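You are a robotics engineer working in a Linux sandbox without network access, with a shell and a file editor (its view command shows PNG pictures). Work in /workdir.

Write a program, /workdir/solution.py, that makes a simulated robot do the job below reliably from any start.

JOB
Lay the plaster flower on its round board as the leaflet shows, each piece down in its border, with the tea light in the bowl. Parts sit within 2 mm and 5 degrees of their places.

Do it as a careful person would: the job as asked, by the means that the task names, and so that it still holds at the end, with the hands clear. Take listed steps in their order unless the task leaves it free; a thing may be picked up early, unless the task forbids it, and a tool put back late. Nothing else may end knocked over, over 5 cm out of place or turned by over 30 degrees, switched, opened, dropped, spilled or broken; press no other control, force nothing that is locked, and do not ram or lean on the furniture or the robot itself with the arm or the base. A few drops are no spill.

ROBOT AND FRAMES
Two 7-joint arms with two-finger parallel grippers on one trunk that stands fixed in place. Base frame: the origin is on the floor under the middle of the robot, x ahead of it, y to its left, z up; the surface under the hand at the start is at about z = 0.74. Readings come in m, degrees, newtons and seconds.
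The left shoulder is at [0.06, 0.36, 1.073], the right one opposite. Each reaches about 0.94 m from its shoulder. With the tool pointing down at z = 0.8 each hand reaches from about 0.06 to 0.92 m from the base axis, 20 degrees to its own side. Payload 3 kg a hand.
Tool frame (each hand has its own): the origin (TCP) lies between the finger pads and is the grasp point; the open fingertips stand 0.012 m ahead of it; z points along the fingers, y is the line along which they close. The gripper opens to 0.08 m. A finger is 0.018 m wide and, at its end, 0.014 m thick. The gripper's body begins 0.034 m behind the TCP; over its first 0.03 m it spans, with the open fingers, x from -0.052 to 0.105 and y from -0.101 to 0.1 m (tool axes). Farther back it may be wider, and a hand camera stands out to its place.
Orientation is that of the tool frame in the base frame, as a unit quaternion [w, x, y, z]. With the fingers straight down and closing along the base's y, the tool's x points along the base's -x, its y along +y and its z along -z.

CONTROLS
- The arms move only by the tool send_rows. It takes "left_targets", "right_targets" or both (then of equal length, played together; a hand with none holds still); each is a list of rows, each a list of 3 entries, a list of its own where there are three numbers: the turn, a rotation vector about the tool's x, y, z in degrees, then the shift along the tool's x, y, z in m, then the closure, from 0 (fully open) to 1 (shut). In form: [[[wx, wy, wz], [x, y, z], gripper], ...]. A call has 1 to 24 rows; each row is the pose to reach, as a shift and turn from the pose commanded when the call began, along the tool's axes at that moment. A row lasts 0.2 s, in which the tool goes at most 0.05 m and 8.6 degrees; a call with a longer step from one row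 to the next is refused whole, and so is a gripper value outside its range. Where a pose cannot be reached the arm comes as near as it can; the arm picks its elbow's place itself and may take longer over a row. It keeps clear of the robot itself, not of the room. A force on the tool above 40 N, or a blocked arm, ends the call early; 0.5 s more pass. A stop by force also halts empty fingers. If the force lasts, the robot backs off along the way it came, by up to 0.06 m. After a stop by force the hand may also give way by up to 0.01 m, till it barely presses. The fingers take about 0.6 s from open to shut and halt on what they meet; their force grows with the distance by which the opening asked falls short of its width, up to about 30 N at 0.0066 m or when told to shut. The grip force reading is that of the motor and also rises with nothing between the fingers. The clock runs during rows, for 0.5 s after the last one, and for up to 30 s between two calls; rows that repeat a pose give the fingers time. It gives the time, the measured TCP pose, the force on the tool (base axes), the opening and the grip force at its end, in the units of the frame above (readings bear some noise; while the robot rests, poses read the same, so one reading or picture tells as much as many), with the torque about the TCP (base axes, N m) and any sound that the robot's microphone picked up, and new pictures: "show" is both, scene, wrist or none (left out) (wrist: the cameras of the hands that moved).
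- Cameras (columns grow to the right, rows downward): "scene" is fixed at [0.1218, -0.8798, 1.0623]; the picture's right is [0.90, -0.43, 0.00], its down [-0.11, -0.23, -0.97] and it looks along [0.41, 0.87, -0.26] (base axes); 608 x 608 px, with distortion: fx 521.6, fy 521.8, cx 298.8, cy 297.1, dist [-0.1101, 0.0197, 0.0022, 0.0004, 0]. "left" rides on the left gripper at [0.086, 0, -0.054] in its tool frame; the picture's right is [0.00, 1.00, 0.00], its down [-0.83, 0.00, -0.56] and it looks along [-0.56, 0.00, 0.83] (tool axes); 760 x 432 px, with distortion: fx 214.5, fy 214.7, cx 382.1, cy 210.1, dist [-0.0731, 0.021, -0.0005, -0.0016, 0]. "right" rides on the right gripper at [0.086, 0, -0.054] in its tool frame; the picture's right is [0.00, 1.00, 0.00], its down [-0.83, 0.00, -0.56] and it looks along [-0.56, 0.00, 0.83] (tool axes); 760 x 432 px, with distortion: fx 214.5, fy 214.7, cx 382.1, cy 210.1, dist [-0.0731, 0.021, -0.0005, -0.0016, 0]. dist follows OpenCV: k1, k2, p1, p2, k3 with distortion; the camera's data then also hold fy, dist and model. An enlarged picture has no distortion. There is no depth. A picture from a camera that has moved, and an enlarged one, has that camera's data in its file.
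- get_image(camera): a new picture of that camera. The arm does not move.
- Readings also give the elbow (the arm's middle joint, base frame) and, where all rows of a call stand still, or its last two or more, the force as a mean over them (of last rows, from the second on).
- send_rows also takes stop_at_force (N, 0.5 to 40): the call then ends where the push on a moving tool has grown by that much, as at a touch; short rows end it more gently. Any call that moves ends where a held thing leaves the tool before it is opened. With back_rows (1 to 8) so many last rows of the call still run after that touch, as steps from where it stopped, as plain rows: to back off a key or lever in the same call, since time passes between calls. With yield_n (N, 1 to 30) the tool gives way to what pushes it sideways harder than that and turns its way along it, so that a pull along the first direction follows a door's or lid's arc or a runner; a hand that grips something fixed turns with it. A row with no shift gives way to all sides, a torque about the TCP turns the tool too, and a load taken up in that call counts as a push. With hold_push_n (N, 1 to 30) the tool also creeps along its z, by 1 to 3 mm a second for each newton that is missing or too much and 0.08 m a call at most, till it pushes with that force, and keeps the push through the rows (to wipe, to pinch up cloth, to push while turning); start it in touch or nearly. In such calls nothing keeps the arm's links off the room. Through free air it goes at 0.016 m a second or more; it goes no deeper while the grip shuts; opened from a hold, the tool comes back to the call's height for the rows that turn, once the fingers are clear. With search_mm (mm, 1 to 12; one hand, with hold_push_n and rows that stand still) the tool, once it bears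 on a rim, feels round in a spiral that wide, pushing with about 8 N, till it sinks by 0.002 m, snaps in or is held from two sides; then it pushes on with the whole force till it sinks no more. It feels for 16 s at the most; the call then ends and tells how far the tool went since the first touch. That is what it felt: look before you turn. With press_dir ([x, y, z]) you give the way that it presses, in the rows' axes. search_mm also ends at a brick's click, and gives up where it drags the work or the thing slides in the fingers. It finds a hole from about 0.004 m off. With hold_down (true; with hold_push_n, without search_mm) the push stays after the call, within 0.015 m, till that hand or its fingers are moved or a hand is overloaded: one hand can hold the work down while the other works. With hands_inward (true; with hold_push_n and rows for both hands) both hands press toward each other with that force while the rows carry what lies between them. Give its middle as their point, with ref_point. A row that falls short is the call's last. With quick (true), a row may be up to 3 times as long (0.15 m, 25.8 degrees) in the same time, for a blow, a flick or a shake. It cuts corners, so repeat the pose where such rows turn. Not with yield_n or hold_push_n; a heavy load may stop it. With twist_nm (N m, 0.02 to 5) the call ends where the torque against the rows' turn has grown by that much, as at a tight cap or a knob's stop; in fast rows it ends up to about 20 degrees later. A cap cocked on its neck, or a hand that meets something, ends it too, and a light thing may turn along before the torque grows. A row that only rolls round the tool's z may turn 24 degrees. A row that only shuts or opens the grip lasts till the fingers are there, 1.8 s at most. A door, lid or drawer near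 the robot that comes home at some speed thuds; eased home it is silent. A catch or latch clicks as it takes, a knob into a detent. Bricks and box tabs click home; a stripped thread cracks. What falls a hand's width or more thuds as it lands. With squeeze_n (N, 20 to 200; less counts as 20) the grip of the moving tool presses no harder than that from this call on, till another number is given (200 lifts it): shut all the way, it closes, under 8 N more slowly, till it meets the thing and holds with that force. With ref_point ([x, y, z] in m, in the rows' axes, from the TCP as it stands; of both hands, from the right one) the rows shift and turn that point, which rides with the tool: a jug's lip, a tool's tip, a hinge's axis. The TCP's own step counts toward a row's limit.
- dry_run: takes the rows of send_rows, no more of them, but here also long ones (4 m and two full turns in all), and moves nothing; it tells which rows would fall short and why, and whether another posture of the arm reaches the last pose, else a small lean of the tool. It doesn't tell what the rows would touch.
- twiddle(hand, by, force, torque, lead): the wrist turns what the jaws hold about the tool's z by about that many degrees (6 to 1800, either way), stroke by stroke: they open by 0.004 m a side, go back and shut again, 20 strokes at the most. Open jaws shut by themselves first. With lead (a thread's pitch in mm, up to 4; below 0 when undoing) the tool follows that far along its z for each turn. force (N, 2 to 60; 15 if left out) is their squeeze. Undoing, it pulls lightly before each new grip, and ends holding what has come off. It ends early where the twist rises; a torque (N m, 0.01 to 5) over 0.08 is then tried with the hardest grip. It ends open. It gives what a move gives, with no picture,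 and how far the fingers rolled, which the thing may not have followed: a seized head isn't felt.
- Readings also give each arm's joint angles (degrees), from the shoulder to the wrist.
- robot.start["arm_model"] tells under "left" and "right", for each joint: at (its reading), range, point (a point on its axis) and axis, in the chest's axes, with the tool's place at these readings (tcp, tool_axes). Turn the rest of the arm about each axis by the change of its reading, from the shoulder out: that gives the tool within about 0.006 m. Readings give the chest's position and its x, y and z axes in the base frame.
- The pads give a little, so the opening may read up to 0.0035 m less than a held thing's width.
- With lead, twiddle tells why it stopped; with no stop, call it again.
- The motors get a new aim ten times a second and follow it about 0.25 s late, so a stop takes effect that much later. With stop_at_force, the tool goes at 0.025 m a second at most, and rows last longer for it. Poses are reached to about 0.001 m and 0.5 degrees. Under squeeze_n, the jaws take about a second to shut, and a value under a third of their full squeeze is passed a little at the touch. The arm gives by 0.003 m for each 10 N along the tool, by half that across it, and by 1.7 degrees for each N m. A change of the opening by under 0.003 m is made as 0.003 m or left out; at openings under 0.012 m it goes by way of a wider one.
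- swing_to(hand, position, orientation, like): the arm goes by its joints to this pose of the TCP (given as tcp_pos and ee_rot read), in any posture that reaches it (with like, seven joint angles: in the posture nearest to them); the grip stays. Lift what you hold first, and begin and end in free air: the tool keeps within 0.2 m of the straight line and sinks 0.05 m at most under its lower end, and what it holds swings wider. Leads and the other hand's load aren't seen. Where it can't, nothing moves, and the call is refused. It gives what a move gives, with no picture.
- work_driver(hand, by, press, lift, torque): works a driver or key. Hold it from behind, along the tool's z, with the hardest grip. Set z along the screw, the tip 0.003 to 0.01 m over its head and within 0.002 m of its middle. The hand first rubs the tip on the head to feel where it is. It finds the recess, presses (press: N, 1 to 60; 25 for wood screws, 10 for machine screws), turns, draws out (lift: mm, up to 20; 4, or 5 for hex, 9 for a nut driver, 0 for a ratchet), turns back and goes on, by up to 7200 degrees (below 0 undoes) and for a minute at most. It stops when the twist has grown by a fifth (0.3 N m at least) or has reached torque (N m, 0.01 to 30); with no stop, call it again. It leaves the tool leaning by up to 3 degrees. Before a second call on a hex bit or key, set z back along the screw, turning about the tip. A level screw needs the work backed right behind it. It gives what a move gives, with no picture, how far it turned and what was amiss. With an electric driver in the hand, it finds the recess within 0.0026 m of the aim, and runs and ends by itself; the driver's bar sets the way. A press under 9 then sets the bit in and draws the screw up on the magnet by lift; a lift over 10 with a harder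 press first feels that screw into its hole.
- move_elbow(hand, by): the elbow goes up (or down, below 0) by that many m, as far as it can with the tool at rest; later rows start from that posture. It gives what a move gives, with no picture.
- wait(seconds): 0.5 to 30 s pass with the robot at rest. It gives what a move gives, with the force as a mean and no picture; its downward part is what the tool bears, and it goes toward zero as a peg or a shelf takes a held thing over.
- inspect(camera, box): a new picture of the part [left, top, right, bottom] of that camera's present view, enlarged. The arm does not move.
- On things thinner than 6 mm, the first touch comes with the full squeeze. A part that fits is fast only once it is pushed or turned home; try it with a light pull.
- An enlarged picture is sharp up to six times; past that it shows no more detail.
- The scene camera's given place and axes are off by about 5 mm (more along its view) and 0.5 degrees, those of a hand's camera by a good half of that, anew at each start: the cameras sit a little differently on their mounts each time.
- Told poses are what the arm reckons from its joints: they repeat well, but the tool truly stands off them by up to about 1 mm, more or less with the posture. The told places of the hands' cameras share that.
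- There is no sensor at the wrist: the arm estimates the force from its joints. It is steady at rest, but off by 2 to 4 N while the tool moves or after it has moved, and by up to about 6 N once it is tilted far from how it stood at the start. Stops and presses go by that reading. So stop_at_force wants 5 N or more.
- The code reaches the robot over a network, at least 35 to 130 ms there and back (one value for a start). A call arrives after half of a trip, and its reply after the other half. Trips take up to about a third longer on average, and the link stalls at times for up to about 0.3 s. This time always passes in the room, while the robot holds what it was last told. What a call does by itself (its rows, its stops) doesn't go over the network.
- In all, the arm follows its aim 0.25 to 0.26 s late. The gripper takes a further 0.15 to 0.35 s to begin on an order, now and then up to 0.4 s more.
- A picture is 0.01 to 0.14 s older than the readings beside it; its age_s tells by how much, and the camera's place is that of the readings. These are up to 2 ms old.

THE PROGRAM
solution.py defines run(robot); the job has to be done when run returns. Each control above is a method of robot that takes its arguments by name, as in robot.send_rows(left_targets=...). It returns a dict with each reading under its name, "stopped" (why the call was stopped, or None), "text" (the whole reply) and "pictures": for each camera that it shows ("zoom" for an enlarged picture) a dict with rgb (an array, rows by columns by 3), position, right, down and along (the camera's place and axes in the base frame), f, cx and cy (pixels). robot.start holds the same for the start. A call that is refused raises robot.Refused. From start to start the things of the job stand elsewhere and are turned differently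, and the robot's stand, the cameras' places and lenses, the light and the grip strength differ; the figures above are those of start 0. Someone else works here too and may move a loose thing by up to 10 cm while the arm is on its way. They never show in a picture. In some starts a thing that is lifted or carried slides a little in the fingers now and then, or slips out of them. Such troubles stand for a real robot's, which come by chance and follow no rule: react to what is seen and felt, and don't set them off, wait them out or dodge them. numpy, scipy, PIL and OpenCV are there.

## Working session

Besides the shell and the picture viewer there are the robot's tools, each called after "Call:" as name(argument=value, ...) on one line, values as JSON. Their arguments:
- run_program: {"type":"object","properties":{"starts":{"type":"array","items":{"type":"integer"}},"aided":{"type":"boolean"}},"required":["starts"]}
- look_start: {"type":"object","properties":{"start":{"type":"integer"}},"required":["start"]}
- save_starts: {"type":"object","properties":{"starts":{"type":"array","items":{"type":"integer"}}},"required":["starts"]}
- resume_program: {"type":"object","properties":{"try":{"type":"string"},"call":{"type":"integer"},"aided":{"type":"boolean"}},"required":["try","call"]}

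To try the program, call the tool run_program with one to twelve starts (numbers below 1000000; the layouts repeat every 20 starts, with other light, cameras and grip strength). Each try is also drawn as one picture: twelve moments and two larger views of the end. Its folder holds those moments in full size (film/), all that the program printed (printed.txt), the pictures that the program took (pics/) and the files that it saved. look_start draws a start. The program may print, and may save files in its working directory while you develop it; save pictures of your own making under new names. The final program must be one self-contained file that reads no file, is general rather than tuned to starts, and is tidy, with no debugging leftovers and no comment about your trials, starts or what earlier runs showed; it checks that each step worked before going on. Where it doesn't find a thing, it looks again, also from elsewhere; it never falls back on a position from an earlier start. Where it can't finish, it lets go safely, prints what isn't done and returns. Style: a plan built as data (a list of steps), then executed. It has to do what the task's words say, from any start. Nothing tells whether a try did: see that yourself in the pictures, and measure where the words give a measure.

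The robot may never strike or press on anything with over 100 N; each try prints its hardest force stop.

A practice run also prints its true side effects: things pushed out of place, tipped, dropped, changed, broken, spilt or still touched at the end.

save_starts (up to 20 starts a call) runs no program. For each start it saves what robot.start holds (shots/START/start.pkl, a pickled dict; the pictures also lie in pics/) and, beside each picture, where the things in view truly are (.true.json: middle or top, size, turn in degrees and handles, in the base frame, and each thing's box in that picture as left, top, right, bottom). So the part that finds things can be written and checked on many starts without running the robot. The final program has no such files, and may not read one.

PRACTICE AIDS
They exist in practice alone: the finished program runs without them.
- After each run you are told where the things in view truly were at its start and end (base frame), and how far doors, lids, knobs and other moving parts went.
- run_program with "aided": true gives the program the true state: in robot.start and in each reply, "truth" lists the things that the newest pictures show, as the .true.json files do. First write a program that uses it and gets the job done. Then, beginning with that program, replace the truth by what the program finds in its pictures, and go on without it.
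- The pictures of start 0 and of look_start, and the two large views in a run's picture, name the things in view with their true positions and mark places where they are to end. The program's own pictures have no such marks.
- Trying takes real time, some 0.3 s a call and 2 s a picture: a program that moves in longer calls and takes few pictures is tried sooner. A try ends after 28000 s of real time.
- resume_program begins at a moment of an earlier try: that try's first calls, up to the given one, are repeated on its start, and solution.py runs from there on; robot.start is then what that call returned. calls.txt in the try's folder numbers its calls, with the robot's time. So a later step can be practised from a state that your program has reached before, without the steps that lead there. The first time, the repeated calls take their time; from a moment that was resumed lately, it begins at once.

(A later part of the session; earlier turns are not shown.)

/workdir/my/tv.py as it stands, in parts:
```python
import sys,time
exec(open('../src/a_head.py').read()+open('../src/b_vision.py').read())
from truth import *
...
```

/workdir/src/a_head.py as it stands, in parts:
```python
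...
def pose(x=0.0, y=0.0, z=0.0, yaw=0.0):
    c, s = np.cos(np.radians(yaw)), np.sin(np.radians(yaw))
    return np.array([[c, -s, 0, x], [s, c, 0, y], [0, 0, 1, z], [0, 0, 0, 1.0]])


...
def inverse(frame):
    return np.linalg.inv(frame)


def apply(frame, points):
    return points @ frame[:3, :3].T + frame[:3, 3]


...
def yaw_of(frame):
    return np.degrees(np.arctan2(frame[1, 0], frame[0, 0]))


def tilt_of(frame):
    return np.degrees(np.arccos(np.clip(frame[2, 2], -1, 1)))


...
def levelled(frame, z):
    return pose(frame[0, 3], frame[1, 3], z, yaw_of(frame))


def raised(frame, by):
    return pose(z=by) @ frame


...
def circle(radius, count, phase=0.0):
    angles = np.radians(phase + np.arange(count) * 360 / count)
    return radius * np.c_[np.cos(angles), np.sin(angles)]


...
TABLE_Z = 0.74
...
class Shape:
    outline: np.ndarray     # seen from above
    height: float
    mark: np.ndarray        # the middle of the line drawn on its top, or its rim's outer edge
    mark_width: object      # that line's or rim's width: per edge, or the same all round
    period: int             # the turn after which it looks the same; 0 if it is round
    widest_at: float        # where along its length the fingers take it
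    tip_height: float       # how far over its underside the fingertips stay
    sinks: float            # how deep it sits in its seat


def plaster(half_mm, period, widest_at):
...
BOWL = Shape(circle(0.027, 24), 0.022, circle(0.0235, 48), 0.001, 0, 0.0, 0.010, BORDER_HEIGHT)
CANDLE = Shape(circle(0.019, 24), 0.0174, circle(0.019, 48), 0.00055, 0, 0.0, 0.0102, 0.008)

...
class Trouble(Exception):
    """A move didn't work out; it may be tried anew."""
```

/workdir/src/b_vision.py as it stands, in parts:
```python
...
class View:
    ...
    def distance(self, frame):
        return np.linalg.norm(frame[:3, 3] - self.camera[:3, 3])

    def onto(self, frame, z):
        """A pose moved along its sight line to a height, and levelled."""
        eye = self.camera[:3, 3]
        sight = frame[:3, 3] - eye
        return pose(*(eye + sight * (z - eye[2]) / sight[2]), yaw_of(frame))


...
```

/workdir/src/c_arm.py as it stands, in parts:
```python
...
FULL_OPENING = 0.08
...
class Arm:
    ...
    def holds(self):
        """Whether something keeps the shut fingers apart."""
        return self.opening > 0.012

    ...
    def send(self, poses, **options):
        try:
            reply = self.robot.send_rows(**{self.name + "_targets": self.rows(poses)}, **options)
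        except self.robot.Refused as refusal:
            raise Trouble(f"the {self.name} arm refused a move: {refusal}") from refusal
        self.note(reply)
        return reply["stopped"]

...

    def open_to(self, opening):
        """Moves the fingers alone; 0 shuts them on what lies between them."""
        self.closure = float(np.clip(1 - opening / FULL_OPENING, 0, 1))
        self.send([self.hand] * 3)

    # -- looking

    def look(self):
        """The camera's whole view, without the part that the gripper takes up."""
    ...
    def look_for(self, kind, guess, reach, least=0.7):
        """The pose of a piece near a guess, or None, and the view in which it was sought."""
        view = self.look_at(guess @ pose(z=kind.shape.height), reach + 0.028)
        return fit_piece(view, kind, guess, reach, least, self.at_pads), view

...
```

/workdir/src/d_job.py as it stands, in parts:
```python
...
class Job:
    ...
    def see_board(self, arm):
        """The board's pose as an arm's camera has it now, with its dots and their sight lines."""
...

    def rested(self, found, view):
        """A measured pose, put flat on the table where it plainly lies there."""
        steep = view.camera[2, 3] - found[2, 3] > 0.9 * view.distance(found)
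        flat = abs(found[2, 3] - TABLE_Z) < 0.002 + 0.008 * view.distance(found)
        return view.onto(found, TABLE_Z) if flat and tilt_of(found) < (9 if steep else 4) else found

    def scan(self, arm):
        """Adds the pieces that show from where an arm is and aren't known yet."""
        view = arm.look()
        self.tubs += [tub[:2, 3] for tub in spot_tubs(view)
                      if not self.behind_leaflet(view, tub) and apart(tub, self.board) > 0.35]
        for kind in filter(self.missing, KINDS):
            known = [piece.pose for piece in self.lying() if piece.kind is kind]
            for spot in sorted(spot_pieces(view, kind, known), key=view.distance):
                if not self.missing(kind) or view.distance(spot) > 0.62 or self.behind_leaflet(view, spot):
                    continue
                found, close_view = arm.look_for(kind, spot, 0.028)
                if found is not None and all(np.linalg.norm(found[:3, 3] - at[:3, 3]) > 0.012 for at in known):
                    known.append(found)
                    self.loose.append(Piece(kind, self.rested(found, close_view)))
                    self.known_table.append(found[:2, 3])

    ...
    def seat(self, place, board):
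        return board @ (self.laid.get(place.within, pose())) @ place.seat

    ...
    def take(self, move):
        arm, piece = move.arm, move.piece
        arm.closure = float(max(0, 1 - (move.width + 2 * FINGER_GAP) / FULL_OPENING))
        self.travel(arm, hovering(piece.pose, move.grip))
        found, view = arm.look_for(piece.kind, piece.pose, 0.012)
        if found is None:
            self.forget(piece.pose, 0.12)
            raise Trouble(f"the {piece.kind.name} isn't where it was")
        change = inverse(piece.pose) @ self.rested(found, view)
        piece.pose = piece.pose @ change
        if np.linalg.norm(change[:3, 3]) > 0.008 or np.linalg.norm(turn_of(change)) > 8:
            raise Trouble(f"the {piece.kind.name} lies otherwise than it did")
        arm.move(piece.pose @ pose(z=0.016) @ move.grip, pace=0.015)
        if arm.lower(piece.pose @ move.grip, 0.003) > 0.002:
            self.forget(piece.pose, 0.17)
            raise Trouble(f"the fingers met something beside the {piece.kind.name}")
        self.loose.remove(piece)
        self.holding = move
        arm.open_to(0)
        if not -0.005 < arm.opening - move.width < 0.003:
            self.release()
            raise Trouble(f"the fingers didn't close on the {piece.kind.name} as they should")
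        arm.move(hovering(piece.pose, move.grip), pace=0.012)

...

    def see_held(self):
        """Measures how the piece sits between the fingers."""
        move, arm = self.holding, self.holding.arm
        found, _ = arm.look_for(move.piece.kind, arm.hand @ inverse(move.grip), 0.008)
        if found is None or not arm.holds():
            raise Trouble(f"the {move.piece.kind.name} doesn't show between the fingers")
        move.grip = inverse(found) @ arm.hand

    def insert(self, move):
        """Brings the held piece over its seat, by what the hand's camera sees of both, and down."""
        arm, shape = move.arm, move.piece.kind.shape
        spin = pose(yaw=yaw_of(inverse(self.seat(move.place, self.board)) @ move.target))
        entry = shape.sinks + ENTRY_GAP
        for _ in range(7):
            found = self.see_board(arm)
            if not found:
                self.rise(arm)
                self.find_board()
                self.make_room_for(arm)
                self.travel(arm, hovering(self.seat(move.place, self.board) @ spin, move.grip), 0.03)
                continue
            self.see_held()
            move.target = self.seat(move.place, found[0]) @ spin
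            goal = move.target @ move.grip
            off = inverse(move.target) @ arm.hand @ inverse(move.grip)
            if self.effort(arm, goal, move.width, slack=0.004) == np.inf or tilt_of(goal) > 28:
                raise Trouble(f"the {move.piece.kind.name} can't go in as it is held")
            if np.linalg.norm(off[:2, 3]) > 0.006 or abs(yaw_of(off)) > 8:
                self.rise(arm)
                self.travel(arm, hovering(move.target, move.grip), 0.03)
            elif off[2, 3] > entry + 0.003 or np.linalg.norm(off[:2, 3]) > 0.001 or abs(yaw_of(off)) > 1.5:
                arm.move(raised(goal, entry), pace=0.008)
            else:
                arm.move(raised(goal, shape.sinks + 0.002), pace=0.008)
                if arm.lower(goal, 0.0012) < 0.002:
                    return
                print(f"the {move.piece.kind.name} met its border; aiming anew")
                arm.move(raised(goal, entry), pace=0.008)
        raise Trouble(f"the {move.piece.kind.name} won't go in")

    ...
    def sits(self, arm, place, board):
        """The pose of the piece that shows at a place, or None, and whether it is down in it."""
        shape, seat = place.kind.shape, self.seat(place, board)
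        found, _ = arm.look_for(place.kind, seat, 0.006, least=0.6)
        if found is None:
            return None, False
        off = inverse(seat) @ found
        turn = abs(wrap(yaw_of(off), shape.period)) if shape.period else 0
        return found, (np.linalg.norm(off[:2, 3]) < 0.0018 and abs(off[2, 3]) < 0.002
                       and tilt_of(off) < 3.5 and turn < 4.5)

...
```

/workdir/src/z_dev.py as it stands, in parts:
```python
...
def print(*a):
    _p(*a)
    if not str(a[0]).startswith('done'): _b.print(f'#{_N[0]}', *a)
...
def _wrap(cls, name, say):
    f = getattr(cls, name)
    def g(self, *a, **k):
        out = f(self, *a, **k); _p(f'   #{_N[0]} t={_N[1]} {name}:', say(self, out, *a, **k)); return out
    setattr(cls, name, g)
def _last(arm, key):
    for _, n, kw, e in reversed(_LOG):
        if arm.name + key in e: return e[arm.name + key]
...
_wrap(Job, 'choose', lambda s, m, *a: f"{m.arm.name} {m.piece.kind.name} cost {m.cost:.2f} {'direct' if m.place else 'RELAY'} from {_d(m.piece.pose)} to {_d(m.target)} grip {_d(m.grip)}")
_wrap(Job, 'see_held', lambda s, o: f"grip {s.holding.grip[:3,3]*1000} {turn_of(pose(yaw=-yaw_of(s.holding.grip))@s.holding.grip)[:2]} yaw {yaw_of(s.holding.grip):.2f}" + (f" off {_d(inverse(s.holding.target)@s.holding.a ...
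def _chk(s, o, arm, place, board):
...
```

Call:
run_program(starts=[28,30,57,25])

```text
start 28: the program crashed; ended at 71 s after 58 calls; force stops 0; side effects: rg light is still touched; picture: runs/008_start28/film.png
truly, at the start (base frame, m): flower board middle [0.525, -0.05, 0.749], turned -90.0 degrees; pink plaster petal middle [0.425, 0.145, 0.749], turned 23.0 degrees; orange plaster petal middle [0.616, -0.308, 0.749], turned 35.0 degrees; pink plaster petal middle [0.371, 0.354, 0.749], turned 9.0 degrees; orange plaster petal middle [0.395, -0.309, 0.749], turned -31.0 degrees; pink plaster petal middle [0.516, 0.158, 0.749], turned -34.0 degrees; orange plaster petal middle [0.397, -0.235, 0.749], turned -170.0 degrees; green plaster leaf middle [0.54, -0.277, 0.749], turned 178.0 degrees; yellow plaster leaf middle [0.502, 0.415, 0.749], turned -115.0 degrees; green plaster leaf middle [0.399, -0.383, 0.749], turned -30.0 degrees; yellow plaster leaf middle [0.582, 0.243, 0.749], turned 123.0 degrees; green plaster leaf middle [0.508, -0.5, 0.749], turned -132.0 degrees; yellow plaster leaf middle [0.515, 0.333, 0.749], turned -15.0 degrees; lamp bowl middle [0.602, 0.323, 0.751], turned 114.0 degrees; tea light middle [0.723, -0.419, 0.749], turned 159.0 degrees; leaflet middle [0.818, 0.015, 0.873], turned -95.0 degrees
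truly, at the end (base frame, m): flower board middle [0.525, -0.05, 0.749], turned -90.0 degrees; pink plaster petal middle [0.425, 0.145, 0.749], turned 23.0 degrees; orange plaster petal middle [0.616, -0.308, 0.749], turned 35.0 degrees; pink plaster petal middle [0.371, 0.354, 0.749], turned 9.0 degrees; orange plaster petal middle [0.395, -0.309, 0.749], turned -31.0 degrees; pink plaster petal middle [0.516, 0.158, 0.749], turned -34.0 degrees; orange plaster petal middle [0.397, -0.235, 0.749], turned -170.0 degrees; green plaster leaf middle [0.54, -0.277, 0.749], turned 178.0 degrees; yellow plaster leaf middle [0.502, 0.415, 0.749], turned -115.0 degrees; green plaster leaf middle [0.399, -0.383, 0.749], turned -30.0 degrees; yellow plaster leaf middle [0.582, 0.243, 0.749], turned 123.0 degrees; green plaster leaf middle [0.508, -0.5, 0.749], turned -132.0 degrees; yellow plaster leaf middle [0.515, 0.333, 0.749], turned -15.0 degrees; lamp bowl middle [0.602, 0.323, 0.751], turned 114.0 degrees; tea light middle [0.724, -0.418, 0.75], turned 159.0 degrees; leaflet middle [0.818, 0.015, 0.873], turned -95.0 degrees
#51 on table mean diam 38.08 oval 0.04
#57 asked 37.6: opening 38.2 force 0.0 later 38.2 0.1 grip None
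Traceback (most recent call last):
  File "solution.py", line 1407, in run
    try: _run(_Spy(robot))
         ~~~~^^^^^^^^^^^^^
  File "solution.py", line 1441, in _run
    arm.move(at @ grip, pace=0.008); arm.open_to(0.05); arm.move(hovering(at, grip), pace=0.012)
    ~~~~~~~~^^^^^^^^^^^^^^^^^^^^^^^
  File "solution.py", line 699, in move
    raise Trouble(f"the {self.name} arm fell short")
<run_path>.Trouble: the right arm fell short

start 30: the program ran to its end; ended at 141 s after 95 calls; force stops 0; side effects: none; picture: runs/008_start30/film.png
truly, at the start (base frame, m): flower board middle [0.422, 0.036, 0.749], turned -89.0 degrees; pink plaster petal middle [0.273, 0.403, 0.749], turned -13.0 degrees; orange plaster petal middle [0.475, -0.173, 0.749], turned -30.0 degrees; pink plaster petal middle [0.234, 0.01, 0.749], turned -91.0 degrees; orange plaster petal middle [0.314, -0.24, 0.749], turned -5.0 degrees; pink plaster petal middle [0.276, 0.231, 0.749], turned -4.0 degrees; orange plaster petal middle [0.344, -0.456, 0.749], turned -91.0 degrees; green plaster leaf middle [0.297, -0.38, 0.749], turned -46.0 degrees; yellow plaster leaf middle [0.607, 0.294, 0.749], turned -61.0 degrees; green plaster leaf middle [0.301, -0.163, 0.749], turned -26.0 degrees; yellow plaster leaf middle [0.648, 0.381, 0.749], turned -147.0 degrees; green plaster leaf middle [0.542, -0.242, 0.749], turned -170.0 degrees; yellow plaster leaf middle [0.513, 0.26, 0.749], turned 174.0 degrees; lamp bowl middle [0.488, 0.479, 0.751], turned 51.0 degrees; tea light middle [0.429, -0.286, 0.749], turned -160.0 degrees; leaflet middle [0.714, 0.032, 0.873], turned -90.0 degrees
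truly, at the end (base frame, m): flower board middle [0.422, 0.036, 0.749], turned -89.0 degrees; pink plaster petal middle [0.273, 0.403, 0.749], turned -13.0 degrees; orange plaster petal middle [0.475, -0.173, 0.749], turned -30.0 degrees; pink plaster petal middle [0.234, 0.01, 0.749], turned -91.0 degrees; orange plaster petal middle [0.314, -0.24, 0.749], turned -5.0 degrees; pink plaster petal middle [0.276, 0.231, 0.749], turned -4.0 degrees; orange plaster petal middle [0.344, -0.456, 0.749], turned -91.0 degrees; green plaster leaf middle [0.297, -0.38, 0.749], turned -46.0 degrees; yellow plaster leaf middle [0.607, 0.294, 0.749], turned -61.0 degrees; green plaster leaf middle [0.301, -0.163, 0.749], turned -26.0 degrees; yellow plaster leaf middle [0.648, 0.381, 0.749], turned -147.0 degrees; green plaster leaf middle [0.542, -0.242, 0.749], turned -170.0 degrees; yellow plaster leaf middle [0.513, 0.26, 0.749], turned 174.0 degrees; lamp bowl middle [0.488, 0.479, 0.751], turned 51.0 degrees; tea light middle [0.429, -0.286, 0.749], turned -157.0 degrees; leaflet middle [0.714, 0.032, 0.873], turned -90.0 degrees
#45 on table mean diam 38.15 oval 0.07
#51 asked 37.6: opening 38.0 force 0.0 later 38.0 0.0 grip None
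#55 on table mean diam 38.21 oval 0.11
#61 asked 37.2: opening 38.2 force 0.0 later 38.2 0.1 grip None
#65 on table mean diam 38.22 oval 0.06
#71 asked 36.8: opening 38.2 force 0.0 later 38.2 0.0 grip None
#75 on table mean diam 38.19 oval 0.06
#81 asked 36.3: opening 37.5 force 4.0 later 37.5 4.7 grip [ 0.25  0.15 22.33] yaw -0.00 tilt 0.23
#85 on table mean diam 38.13 oval 0.03
#91 asked 0: opening 36.6 force 18.1 later 36.6 18.4 grip [-0.12  0.17 22.4 ] yaw 0.00 tilt 0.29
#95 on table mean diam 38.20 oval 0.06

start 57: the program ran to its end; ended at 152 s after 104 calls; force stops 0; side effects: none; picture: runs/008_start57/film.png
truly, at the start (base frame, m): flower board middle [0.644, 0.048, 0.749], turned -91.0 degrees; pink plaster petal middle [0.525, 0.255, 0.749], turned 4.0 degrees; orange plaster petal middle [0.542, -0.272, 0.749], turned 172.0 degrees; pink plaster petal middle [0.653, 0.264, 0.749], turned -129.0 degrees; orange plaster petal middle [0.452, -0.215, 0.749], turned -16.0 degrees; pink plaster petal middle [0.755, 0.264, 0.749], turned 100.0 degrees; orange plaster petal middle [0.626, -0.435, 0.749], turned -90.0 degrees; green plaster leaf middle [0.866, -0.235, 0.749], turned -129.0 degrees; yellow plaster leaf middle [0.548, 0.338, 0.749], turned 85.0 degrees; green plaster leaf middle [0.455, -0.377, 0.749], turned -110.0 degrees; yellow plaster leaf middle [0.804, 0.365, 0.749], turned 63.0 degrees; green plaster leaf middle [0.722, -0.221, 0.749], turned -174.0 degrees; yellow plaster leaf middle [0.56, 0.439, 0.749], turned 6.0 degrees; lamp bowl middle [0.671, 0.492, 0.751], turned -118.0 degrees; tea light middle [0.702, -0.335, 0.749], turned -84.0 degrees
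truly, at the end (base frame, m): flower board middle [0.644, 0.048, 0.749], turned -91.0 degrees; pink plaster petal middle [0.525, 0.255, 0.749], turned 4.0 degrees; orange plaster petal middle [0.542, -0.272, 0.749], turned 172.0 degrees; pink plaster petal middle [0.653, 0.264, 0.749], turned -129.0 degrees; orange plaster petal middle [0.452, -0.215, 0.749], turned -16.0 degrees; pink plaster petal middle [0.755, 0.264, 0.749], turned 100.0 degrees; orange plaster petal middle [0.626, -0.435, 0.749], turned -90.0 degrees; green plaster leaf middle [0.866, -0.235, 0.749], turned -129.0 degrees; yellow plaster leaf middle [0.548, 0.338, 0.749], turned 85.0 degrees; green plaster leaf middle [0.455, -0.377, 0.749], turned -110.0 degrees; yellow plaster leaf middle [0.804, 0.365, 0.749], turned 63.0 degrees; green plaster leaf middle [0.722, -0.221, 0.749], turned -174.0 degrees; yellow plaster leaf middle [0.56, 0.439, 0.749], turned 6.0 degrees; lamp bowl middle [0.671, 0.492, 0.751], turned -118.0 degrees; tea light middle [0.703, -0.332, 0.749], turned -84.0 degrees; leaflet middle [0.932, 0.056, 0.873], turned -84.0 degrees
#54 on table mean diam 38.09 oval 0.05
#60 asked 37.6: opening 37.5 force 2.6 later 37.5 1.9 grip [ 0.4  -0.51 22.68] yaw 0.00 tilt 0.12
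#64 on table mean diam 38.09 oval 0.01
#70 asked 37.2: opening 37.5 force 3.8 later 37.5 3.7 grip [-0.16 -0.52 21.72] yaw 0.00 tilt 0.10
#74 on table mean diam 38.10 oval 0.03
#80 asked 36.8: opening 37.5 force 4.2 later 37.5 4.3 grip [ 0.04 -0.52 21.58] yaw 0.00 tilt 0.16
#84 on table mean diam 38.07 oval 0.01
#90 asked 36.3: opening 35.6 force 36.5 later 35.6 35.5 grip [-1.47 -0.59 24.14] yaw 0.00 tilt 1.23
#94 on table mean diam 37.85 oval 0.63
#100 asked 0: opening 36.1 force 18.5 later 36.1 18.4 grip [-1.43 -0.49 23.02] yaw -0.00 tilt 1.07
#104 on table mean diam 37.90 oval 0.55

start 25: the program ran to its end; ended at 134 s after 81 calls; force stops 0; side effects: none; picture: runs/008_start25/film.png
truly, at the start (base frame, m): flower board middle [0.545, -0.065, 0.749], turned -89.0 degrees; pink plaster petal middle [0.456, 0.18, 0.749], turned 130.0 degrees; orange plaster petal middle [0.442, -0.505, 0.749], turned -159.0 degrees; pink plaster petal middle [0.533, 0.308, 0.749], turned 63.0 degrees; orange plaster petal middle [0.635, -0.298, 0.749], turned -29.0 degrees; pink plaster petal middle [0.592, 0.408, 0.749], turned 55.0 degrees; orange plaster petal middle [0.539, -0.33, 0.749], turned 53.0 degrees; green plaster leaf middle [0.709, -0.424, 0.749], turned 137.0 degrees; yellow plaster leaf middle [0.361, 0.218, 0.749], turned 124.0 degrees; green plaster leaf middle [0.522, -0.409, 0.749], turned 56.0 degrees; yellow plaster leaf middle [0.351, -0.021, 0.749], turned -67.0 degrees; green plaster leaf middle [0.618, -0.472, 0.749], turned -110.0 degrees; yellow plaster leaf middle [0.541, 0.161, 0.749], turned -58.0 degrees; lamp bowl middle [0.636, 0.237, 0.751], turned 59.0 degrees; tea light middle [0.381, -0.359, 0.749], turned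 -160.0 degrees; leaflet middle [0.858, -0.114, 0.873], turned -94.0 degrees
truly, at the end (base frame, m): flower board middle [0.545, -0.065, 0.749], turned -89.0 degrees; pink plaster petal middle [0.456, 0.18, 0.749], turned 130.0 degrees; orange plaster petal middle [0.442, -0.505, 0.749], turned -159.0 degrees; pink plaster petal middle [0.533, 0.308, 0.749], turned 63.0 degrees; orange plaster petal middle [0.635, -0.298, 0.749], turned -29.0 degrees; pink plaster petal middle [0.592, 0.408, 0.749], turned 55.0 degrees; orange plaster petal middle [0.539, -0.33, 0.749], turned 53.0 degrees; green plaster leaf middle [0.709, -0.424, 0.749], turned 137.0 degrees; yellow plaster leaf middle [0.361, 0.218, 0.749], turned 124.0 degrees; green plaster leaf middle [0.522, -0.409, 0.749], turned 56.0 degrees; yellow plaster leaf middle [0.351, -0.021, 0.749], turned -67.0 degrees; green plaster leaf middle [0.618, -0.472, 0.749], turned -110.0 degrees; yellow plaster leaf middle [0.541, 0.161, 0.749], turned -58.0 degrees; lamp bowl middle [0.636, 0.237, 0.751], turned 59.0 degrees; tea light middle [0.382, -0.36, 0.749], turned -160.0 degrees
#36 on table mean diam 38.21 oval 0.01
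#40 trouble the right arm fell short
#41 asked 37.6: opening 38.0 force 0.1 later 38.0 0.1 grip None
#45 on table mean diam 38.04 oval 0.06
#49 trouble the right arm fell short
#50 asked 37.2: opening 37.6 force 3.0 later 37.6 3.5 grip [ 0.19  0.12 22.06] yaw 0.00 tilt 0.34
#54 on table mean diam 38.12 oval 0.03
#58 trouble the right arm fell short
#59 asked 36.8: opening 37.6 force 3.6 later 37.6 4.4 grip [ 0.32  0.1  22.28] yaw -0.00 tilt 0.55
#63 on table mean diam 38.13 oval 0.07
#67 trouble the right arm fell short
#68 asked 36.3: opening 37.4 force 5.2 later 37.4 5.5 grip [ 0.63  0.07 22.77] yaw 0.00 tilt 0.13
#72 on table mean diam 38.03 oval 0.03
#76 trouble the right arm fell short
#77 asked 0: opening 36.5 force 21.0 later 36.5 20.9 grip [-0.94  0.17 22.48] yaw 0.00 tilt 0.36
#81 on table mean diam 38.09 oval 0.07
```

```bash
cd /workdir && python3 - <<'E'
import re,glob,numpy as np
np.set_printoptions(precision=2,suppress=True)
D={}
for f in sorted(glob.glob('runs/007_*/dev.txt')):
    rev=False
    for l in open(f):
        if 'done: put the tea' in l: rev=True
        m=re.search(r'CHECK (\w+ \w+) (\w+) (.*)',l)
        if m:
            if m[2]=='False': print(f,l.strip())
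            if m[3]!='None':
                v=[float(x) for x in re.findall(r'-?\d+\.\d*',m[3])]
                per={'petal':360,'leaf':180}.get(m[1].split()[1],360)
                D.setdefault((rev,m[1].split()[1]),[]).append([np.hypot(v[0],v[1]),v[2],abs((v[3]+per/2)%per-per/2),v[4]])
for k,v in sorted(D.items()):
    v=np.array(v); print(k,len(v),'min',v.min(0),'mean',v.mean(0),'max',v.max(0))
E
grep -B12 -A12 "met its border" runs/007_start25/dev.txt | cut -c1-200
```

```text
(False, 'bowl') 6 min [0.25 0.15 0.   0.08] mean [0.4  0.24 0.   0.14] max [0.6  0.33 0.01 0.22]
(False, 'leaf') 36 min [ 0.07 -0.4   0.    0.02] mean [ 0.42 -0.22  0.19  0.18] max [ 0.74 -0.04  0.66  0.33]
(False, 'light') 3 min [0.1  0.56 0.   0.04] mean [0.61 0.6  0.   0.09] max [1.1  0.64 0.01 0.16]
(False, 'petal') 36 min [ 0.17 -0.23  0.    0.02] mean [ 0.44 -0.13  0.19  0.09] max [0.86 0.02 0.39 0.2 ]
(True, 'bowl') 3 min [0.26 0.95 0.   0.26] mean [0.77 1.14 0.   0.29] max [1.02 1.27 0.   0.32]
(True, 'leaf') 18 min [ 0.07 -0.53  0.    0.12] mean [ 0.59 -0.29  0.2   0.33] max [ 1.27 -0.07  0.68  1.62]
(True, 'light') 3 min [0.29 1.11 0.   0.07] mean [0.69 1.14 0.   0.18] max [0.92 1.19 0.   0.32]
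(True, 'petal') 18 min [ 0.15 -0.8   0.01  0.1 ] mean [ 0.63 -0.45  0.16  0.43] max [ 1.04 -0.01  0.41  1.24]
   #176 t=262.5 choose: right orange petal cost 0.37 direct from [ 436.01 -507.22  740.  ] yaw -158.71 tilt 0.00 to [ 479.18 -103.37  752.  ] yaw -149.33 tilt 0.00 grip [ 2.  0. 20.] yaw 180.00 tilt 0
   #178 t=266.9 look_for: orange petal [ 436.7  -507.44  739.85] yaw -158.65 tilt 0.03
   #180 t=271.1 lower: left 1.10 mm force [1.2, -2.4, 0.2] joints [-27.0, 20.7, 3.3, 152.6, -9.2, 6.7, -36.2]
   #181 t=272.8 open_to: 0.0 -> 36.5 force 44.5
   #184 t=279.7 see_board: [544.34 -64.22 752.11] yaw 0.71 tilt 0.04 n=28
   #185 t=279.7 look_for: orange petal [ 481.72 -102.99  787.38] yaw -149.66 tilt 0.85
   #185 t=279.7 see_held: grip [ 2.29  0.06 20.95] [-0.09  0.33] yaw 179.93 off [-2.37  0.97 35.38] yaw -0.34 tilt 0.85
   #187 t=282.4 see_board: [544.41 -64.35 752.22] yaw 0.59 tilt 0.11 n=26
   #188 t=282.4 look_for: orange petal [ 479.33 -103.45  761.58] yaw -149.34 tilt 0.58
   #188 t=282.4 see_held: grip [ 2.27  0.05 20.93] [-0.1   0.32] yaw 179.94 off [-0.07  0.53  9.44] yaw -0.04 tilt 0.62
   #190 t=286.6 STOPPED stopped in row 5 (right hand): the force on the tool changed by as much as was asked; the commanded pose now lies on the row's line, as far along as the tool got
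   #190 t=286.6 lower: left 5.88 mm force [-1.2, -1.0, 2.5] joints [15.0, 25.4, 13.8, 137.2, -17.9, 19.3, 13.8]
the orange petal met its border; aiming anew
   #192 t=288.4 see_board: [544.32 -64.38 752.31] yaw 0.60 tilt 0.13 n=25
   #193 t=288.4 look_for: orange petal [ 480.18 -103.62  760.66] yaw -155.17 tilt 0.96
   #193 t=288.4 see_held: grip [ 2.19 -0.06 21.88] [0.07 1.19] yaw -174.22 off [-0.75  1.13  8.57] yaw -5.76 tilt 0.86
   #195 t=290.8 see_board: [544.53 -64.4  751.96] yaw 0.54 tilt 0.09 n=26
   #196 t=290.8 look_for: orange petal [ 479.61 -103.25  762.35] yaw -149.91 tilt 0.35
   #196 t=290.8 see_held: grip [ 2.23 -0.09 21.96] [0.11 1.17] yaw -174.19 off [-0.54  0.52 10.22] yaw -0.52 tilt 0.25
   #198 t=295.8 STOPPED stopped in row 8 (right hand): the force on the tool changed by as much as was asked; the commanded pose now lies on the row's line, as far along as the tool got
   #198 t=295.8 lower: left 0.19 mm force [-1.5, -0.8, 2.0] joints [13.7, 26.5, 14.8, 136.5, -19.0, 19.6, 8.6]
   #199 t=297.2 open_to: 47.0 -> 47.3 force 0.0
   #201 t=299.3 see_board: [544.42 -64.38 752.06] yaw 0.59 tilt 0.02 n=24
   #202 t=299.3 look_for: orange petal [ 478.79 -102.92  751.92] yaw -149.47 tilt 0.10
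   #202 t=299.3 sits: CHECK orange petal True [ 0.11 -0.22 -0.13] yaw -0.06 tilt 0.08
```

```bash
cd /workdir && python3 - <<'E'
def sub(p,pairs):
    s=open(p).read()
    for a,b in pairs:
        assert s.count(a)==1,(p,a,s.count(a))
        s=s.replace(a,b)
    open(p,'w').write(s)
sub('src/a_head.py',[
("""    sinks: float            # how deep it sits in its seat
""","""    sinks: float            # how deep it sits in its seat
    squeeze: float = 200    # the hardest grip that it bears, in newtons
"""),
("""CANDLE = Shape(circle(0.019, 24), 0.0174, circle(0.019, 48), 0.00055, 0, 0.0, 0.0102, 0.008)""",
"""CANDLE = Shape(circle(0.019, 24), 0.0174, circle(0.019, 48), 0.00055, 0, 0.0, 0.0102, 0.008,
               squeeze=20)"""),
("""    def onto(self, frame, z):
        \"\"\"A pose moved along its sight line to a height, and levelled.\"\"\"
        eye = self.camera[:3, 3]
        sight = frame[:3, 3] - eye
        return pose(*(eye + sight * (z - eye[2]) / sight[2]), yaw_of(frame))
""","""    def slid(self, piece, shape, by):
        \"\"\"A piece's pose, moved along the sight line to its top until it has risen by so much.\"\"\"
        sight = apply(piece, np.array([0, 0, shape.height])) - self.camera[:3, 3]
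        return pose(*sight * by / sight[2]) @ piece
"""),
])
sub('src/c_arm.py',[
("""    def open_to(self, opening):
        \"\"\"Moves the fingers alone; 0 shuts them on what lies between them.\"\"\"
        self.closure = float(np.clip(1 - opening / FULL_OPENING, 0, 1))
        self.send([self.hand] * 3)
""","""    def open_to(self, opening):
        self.closure = float(np.clip(1 - opening / FULL_OPENING, 0, 1))
        self.send([self.hand] * 3)

    def shut_on(self, shape):
        self.closure = 1.0
        self.send([self.hand] * 3, squeeze_n=shape.squeeze)
"""),
])
sub('src/d_job.py',[
("""    def rested(self, found, view):
        \"\"\"A measured pose, put flat on the table where it plainly lies there.\"\"\"
        steep = view.camera[2, 3] - found[2, 3] > 0.9 * view.distance(found)
        flat = abs(found[2, 3] - TABLE_Z) < 0.002 + 0.008 * view.distance(found)
        return view.onto(found, TABLE_Z) if flat and tilt_of(found) < (9 if steep else 4) else found
""","""    def rested(self, found, shape, view):
        \"\"\"A measured pose, put flat on the table if it is too low to lie on anything else.\"\"\"
        height = found[2, 3] - TABLE_Z
        if height > 0.002 + 0.008 * view.distance(found):
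            return found
        return levelled(view.slid(found, shape, -height), TABLE_Z)
"""),
("self.rested(found, close_view)","self.rested(found, kind.shape, close_view)"),
("self.rested(found, view)","self.rested(found, piece.kind.shape, view)"),
("""        self.holding = move
        arm.open_to(0)
""","""        self.holding = move
        arm.shut_on(piece.kind.shape)
"""),
("""    def see_held(self):
        \"\"\"Measures how the piece sits between the fingers.\"\"\"
        move, arm = self.holding, self.holding.arm
        found, _ = arm.look_for(move.piece.kind, arm.hand @ inverse(move.grip), 0.008)
        if found is None or not arm.holds():
            raise Trouble(f"the {move.piece.kind.name} doesn't show between the fingers")
        move.grip = inverse(found) @ arm.hand
""","""    def see_held(self, higher):
        \"\"\"Measures how the piece sits in the fingers, taking it to be so much higher than it looks.\"\"\"
        move, arm = self.holding, self.holding.arm
        found, view = arm.look_for(move.piece.kind, arm.hand @ inverse(move.grip), 0.008)
        if found is None or not arm.holds():
            raise Trouble(f"the {move.piece.kind.name} doesn't show between the fingers")
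        move.grip = inverse(view.slid(found, move.piece.kind.shape, higher)) @ arm.hand
"""),
("""        \"\"\"Brings the held piece over its seat, by what the hand's camera sees of both, and down.\"\"\"
""","""        \"\"\"Brings the held piece over its seat, by what the hand's camera sees of both, and down.

        The camera is least sure of the piece's distance, so that is varied after repeated misses.
        \"\"\"
"""),
("""        for _ in range(7):
            found = self.see_board(arm)
""","""        doubts = [0, 0, 0.0012, -0.0012, 0.0024]
        for _ in range(16):
            found = self.see_board(arm)
"""),
("            self.see_held()\n","            self.see_held(doubts[0])\n"),
("""                arm.move(raised(goal, entry), pace=0.008)
        raise Trouble""","""                arm.move(raised(goal, entry), pace=0.008)
                doubts.pop(0)
                if not doubts:
                    break
        raise Trouble"""),
("""        found, _ = arm.look_for(place.kind, seat, 0.006, least=0.6)
        if found is None:
            return None, False
""","""        found, view = arm.look_for(place.kind, seat, 0.006, least=0.6)
        if found is None:
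            return None, False
        found = view.slid(found, shape, max(0, seat[2, 3] - found[2, 3]))
"""),
("""            arm.open_to(0)
            if arm.holds():""","""            arm.shut_on(self.holding.piece.kind.shape)
            if arm.holds():"""),
])
sub('src/z_dev.py',[
("""_wrap(Job, 'see_held', lambda s, o: f""","""_wrap(Arm, 'shut_on', lambda s, o, w: f"-> {s.opening*1000:.1f} force {_last(s,'_gripper_force')}")
_wrap(Job, 'see_held', lambda s, o, h: f"""),
])
E
grep -n "onto" src/*.py; ./build.sh
```

```text
src/b_vision.py:45:    def onto(self, frame, z):
src/b_vision.py:214:        for contour in cv2.findContours(mask, cv2.RETR_LIST, cv2.CHAIN_APPROX_SIMPLE)[0]:
src/b_vision.py:215:            if cv2.contourArea(contour) * step ** 2 < (0.0016 if kind is LAMP_BOWL else 0.0007):
src/b_vision.py:216:                cv2.drawContours(mask, [contour], 0, 1, cv2.FILLED)
src/b_vision.py:222:    area = cv2.contourArea((shape.outline / step).astype(np.float32))
src/d_job.py:252:        return view.onto(found, TABLE_Z) if flat and tilt_of(found) < (9 if steep else 4) else foundTraceback (most recent call last):
  File "<stdin>", line 7, in <module>
  File "<stdin>", line 4, in sub
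AssertionError: ('src/a_head.py', '    def onto(self, frame, z):\n        """A pose moved along its sight line to a height, and levelled."""\n        eye = self.camera[:3, 3]\n        sight = frame[:3, 3] - eye\n        return pose(*(eye + sight * (z - eye[2]) / sight[2]), yaw_of(frame))\n', 0)
```

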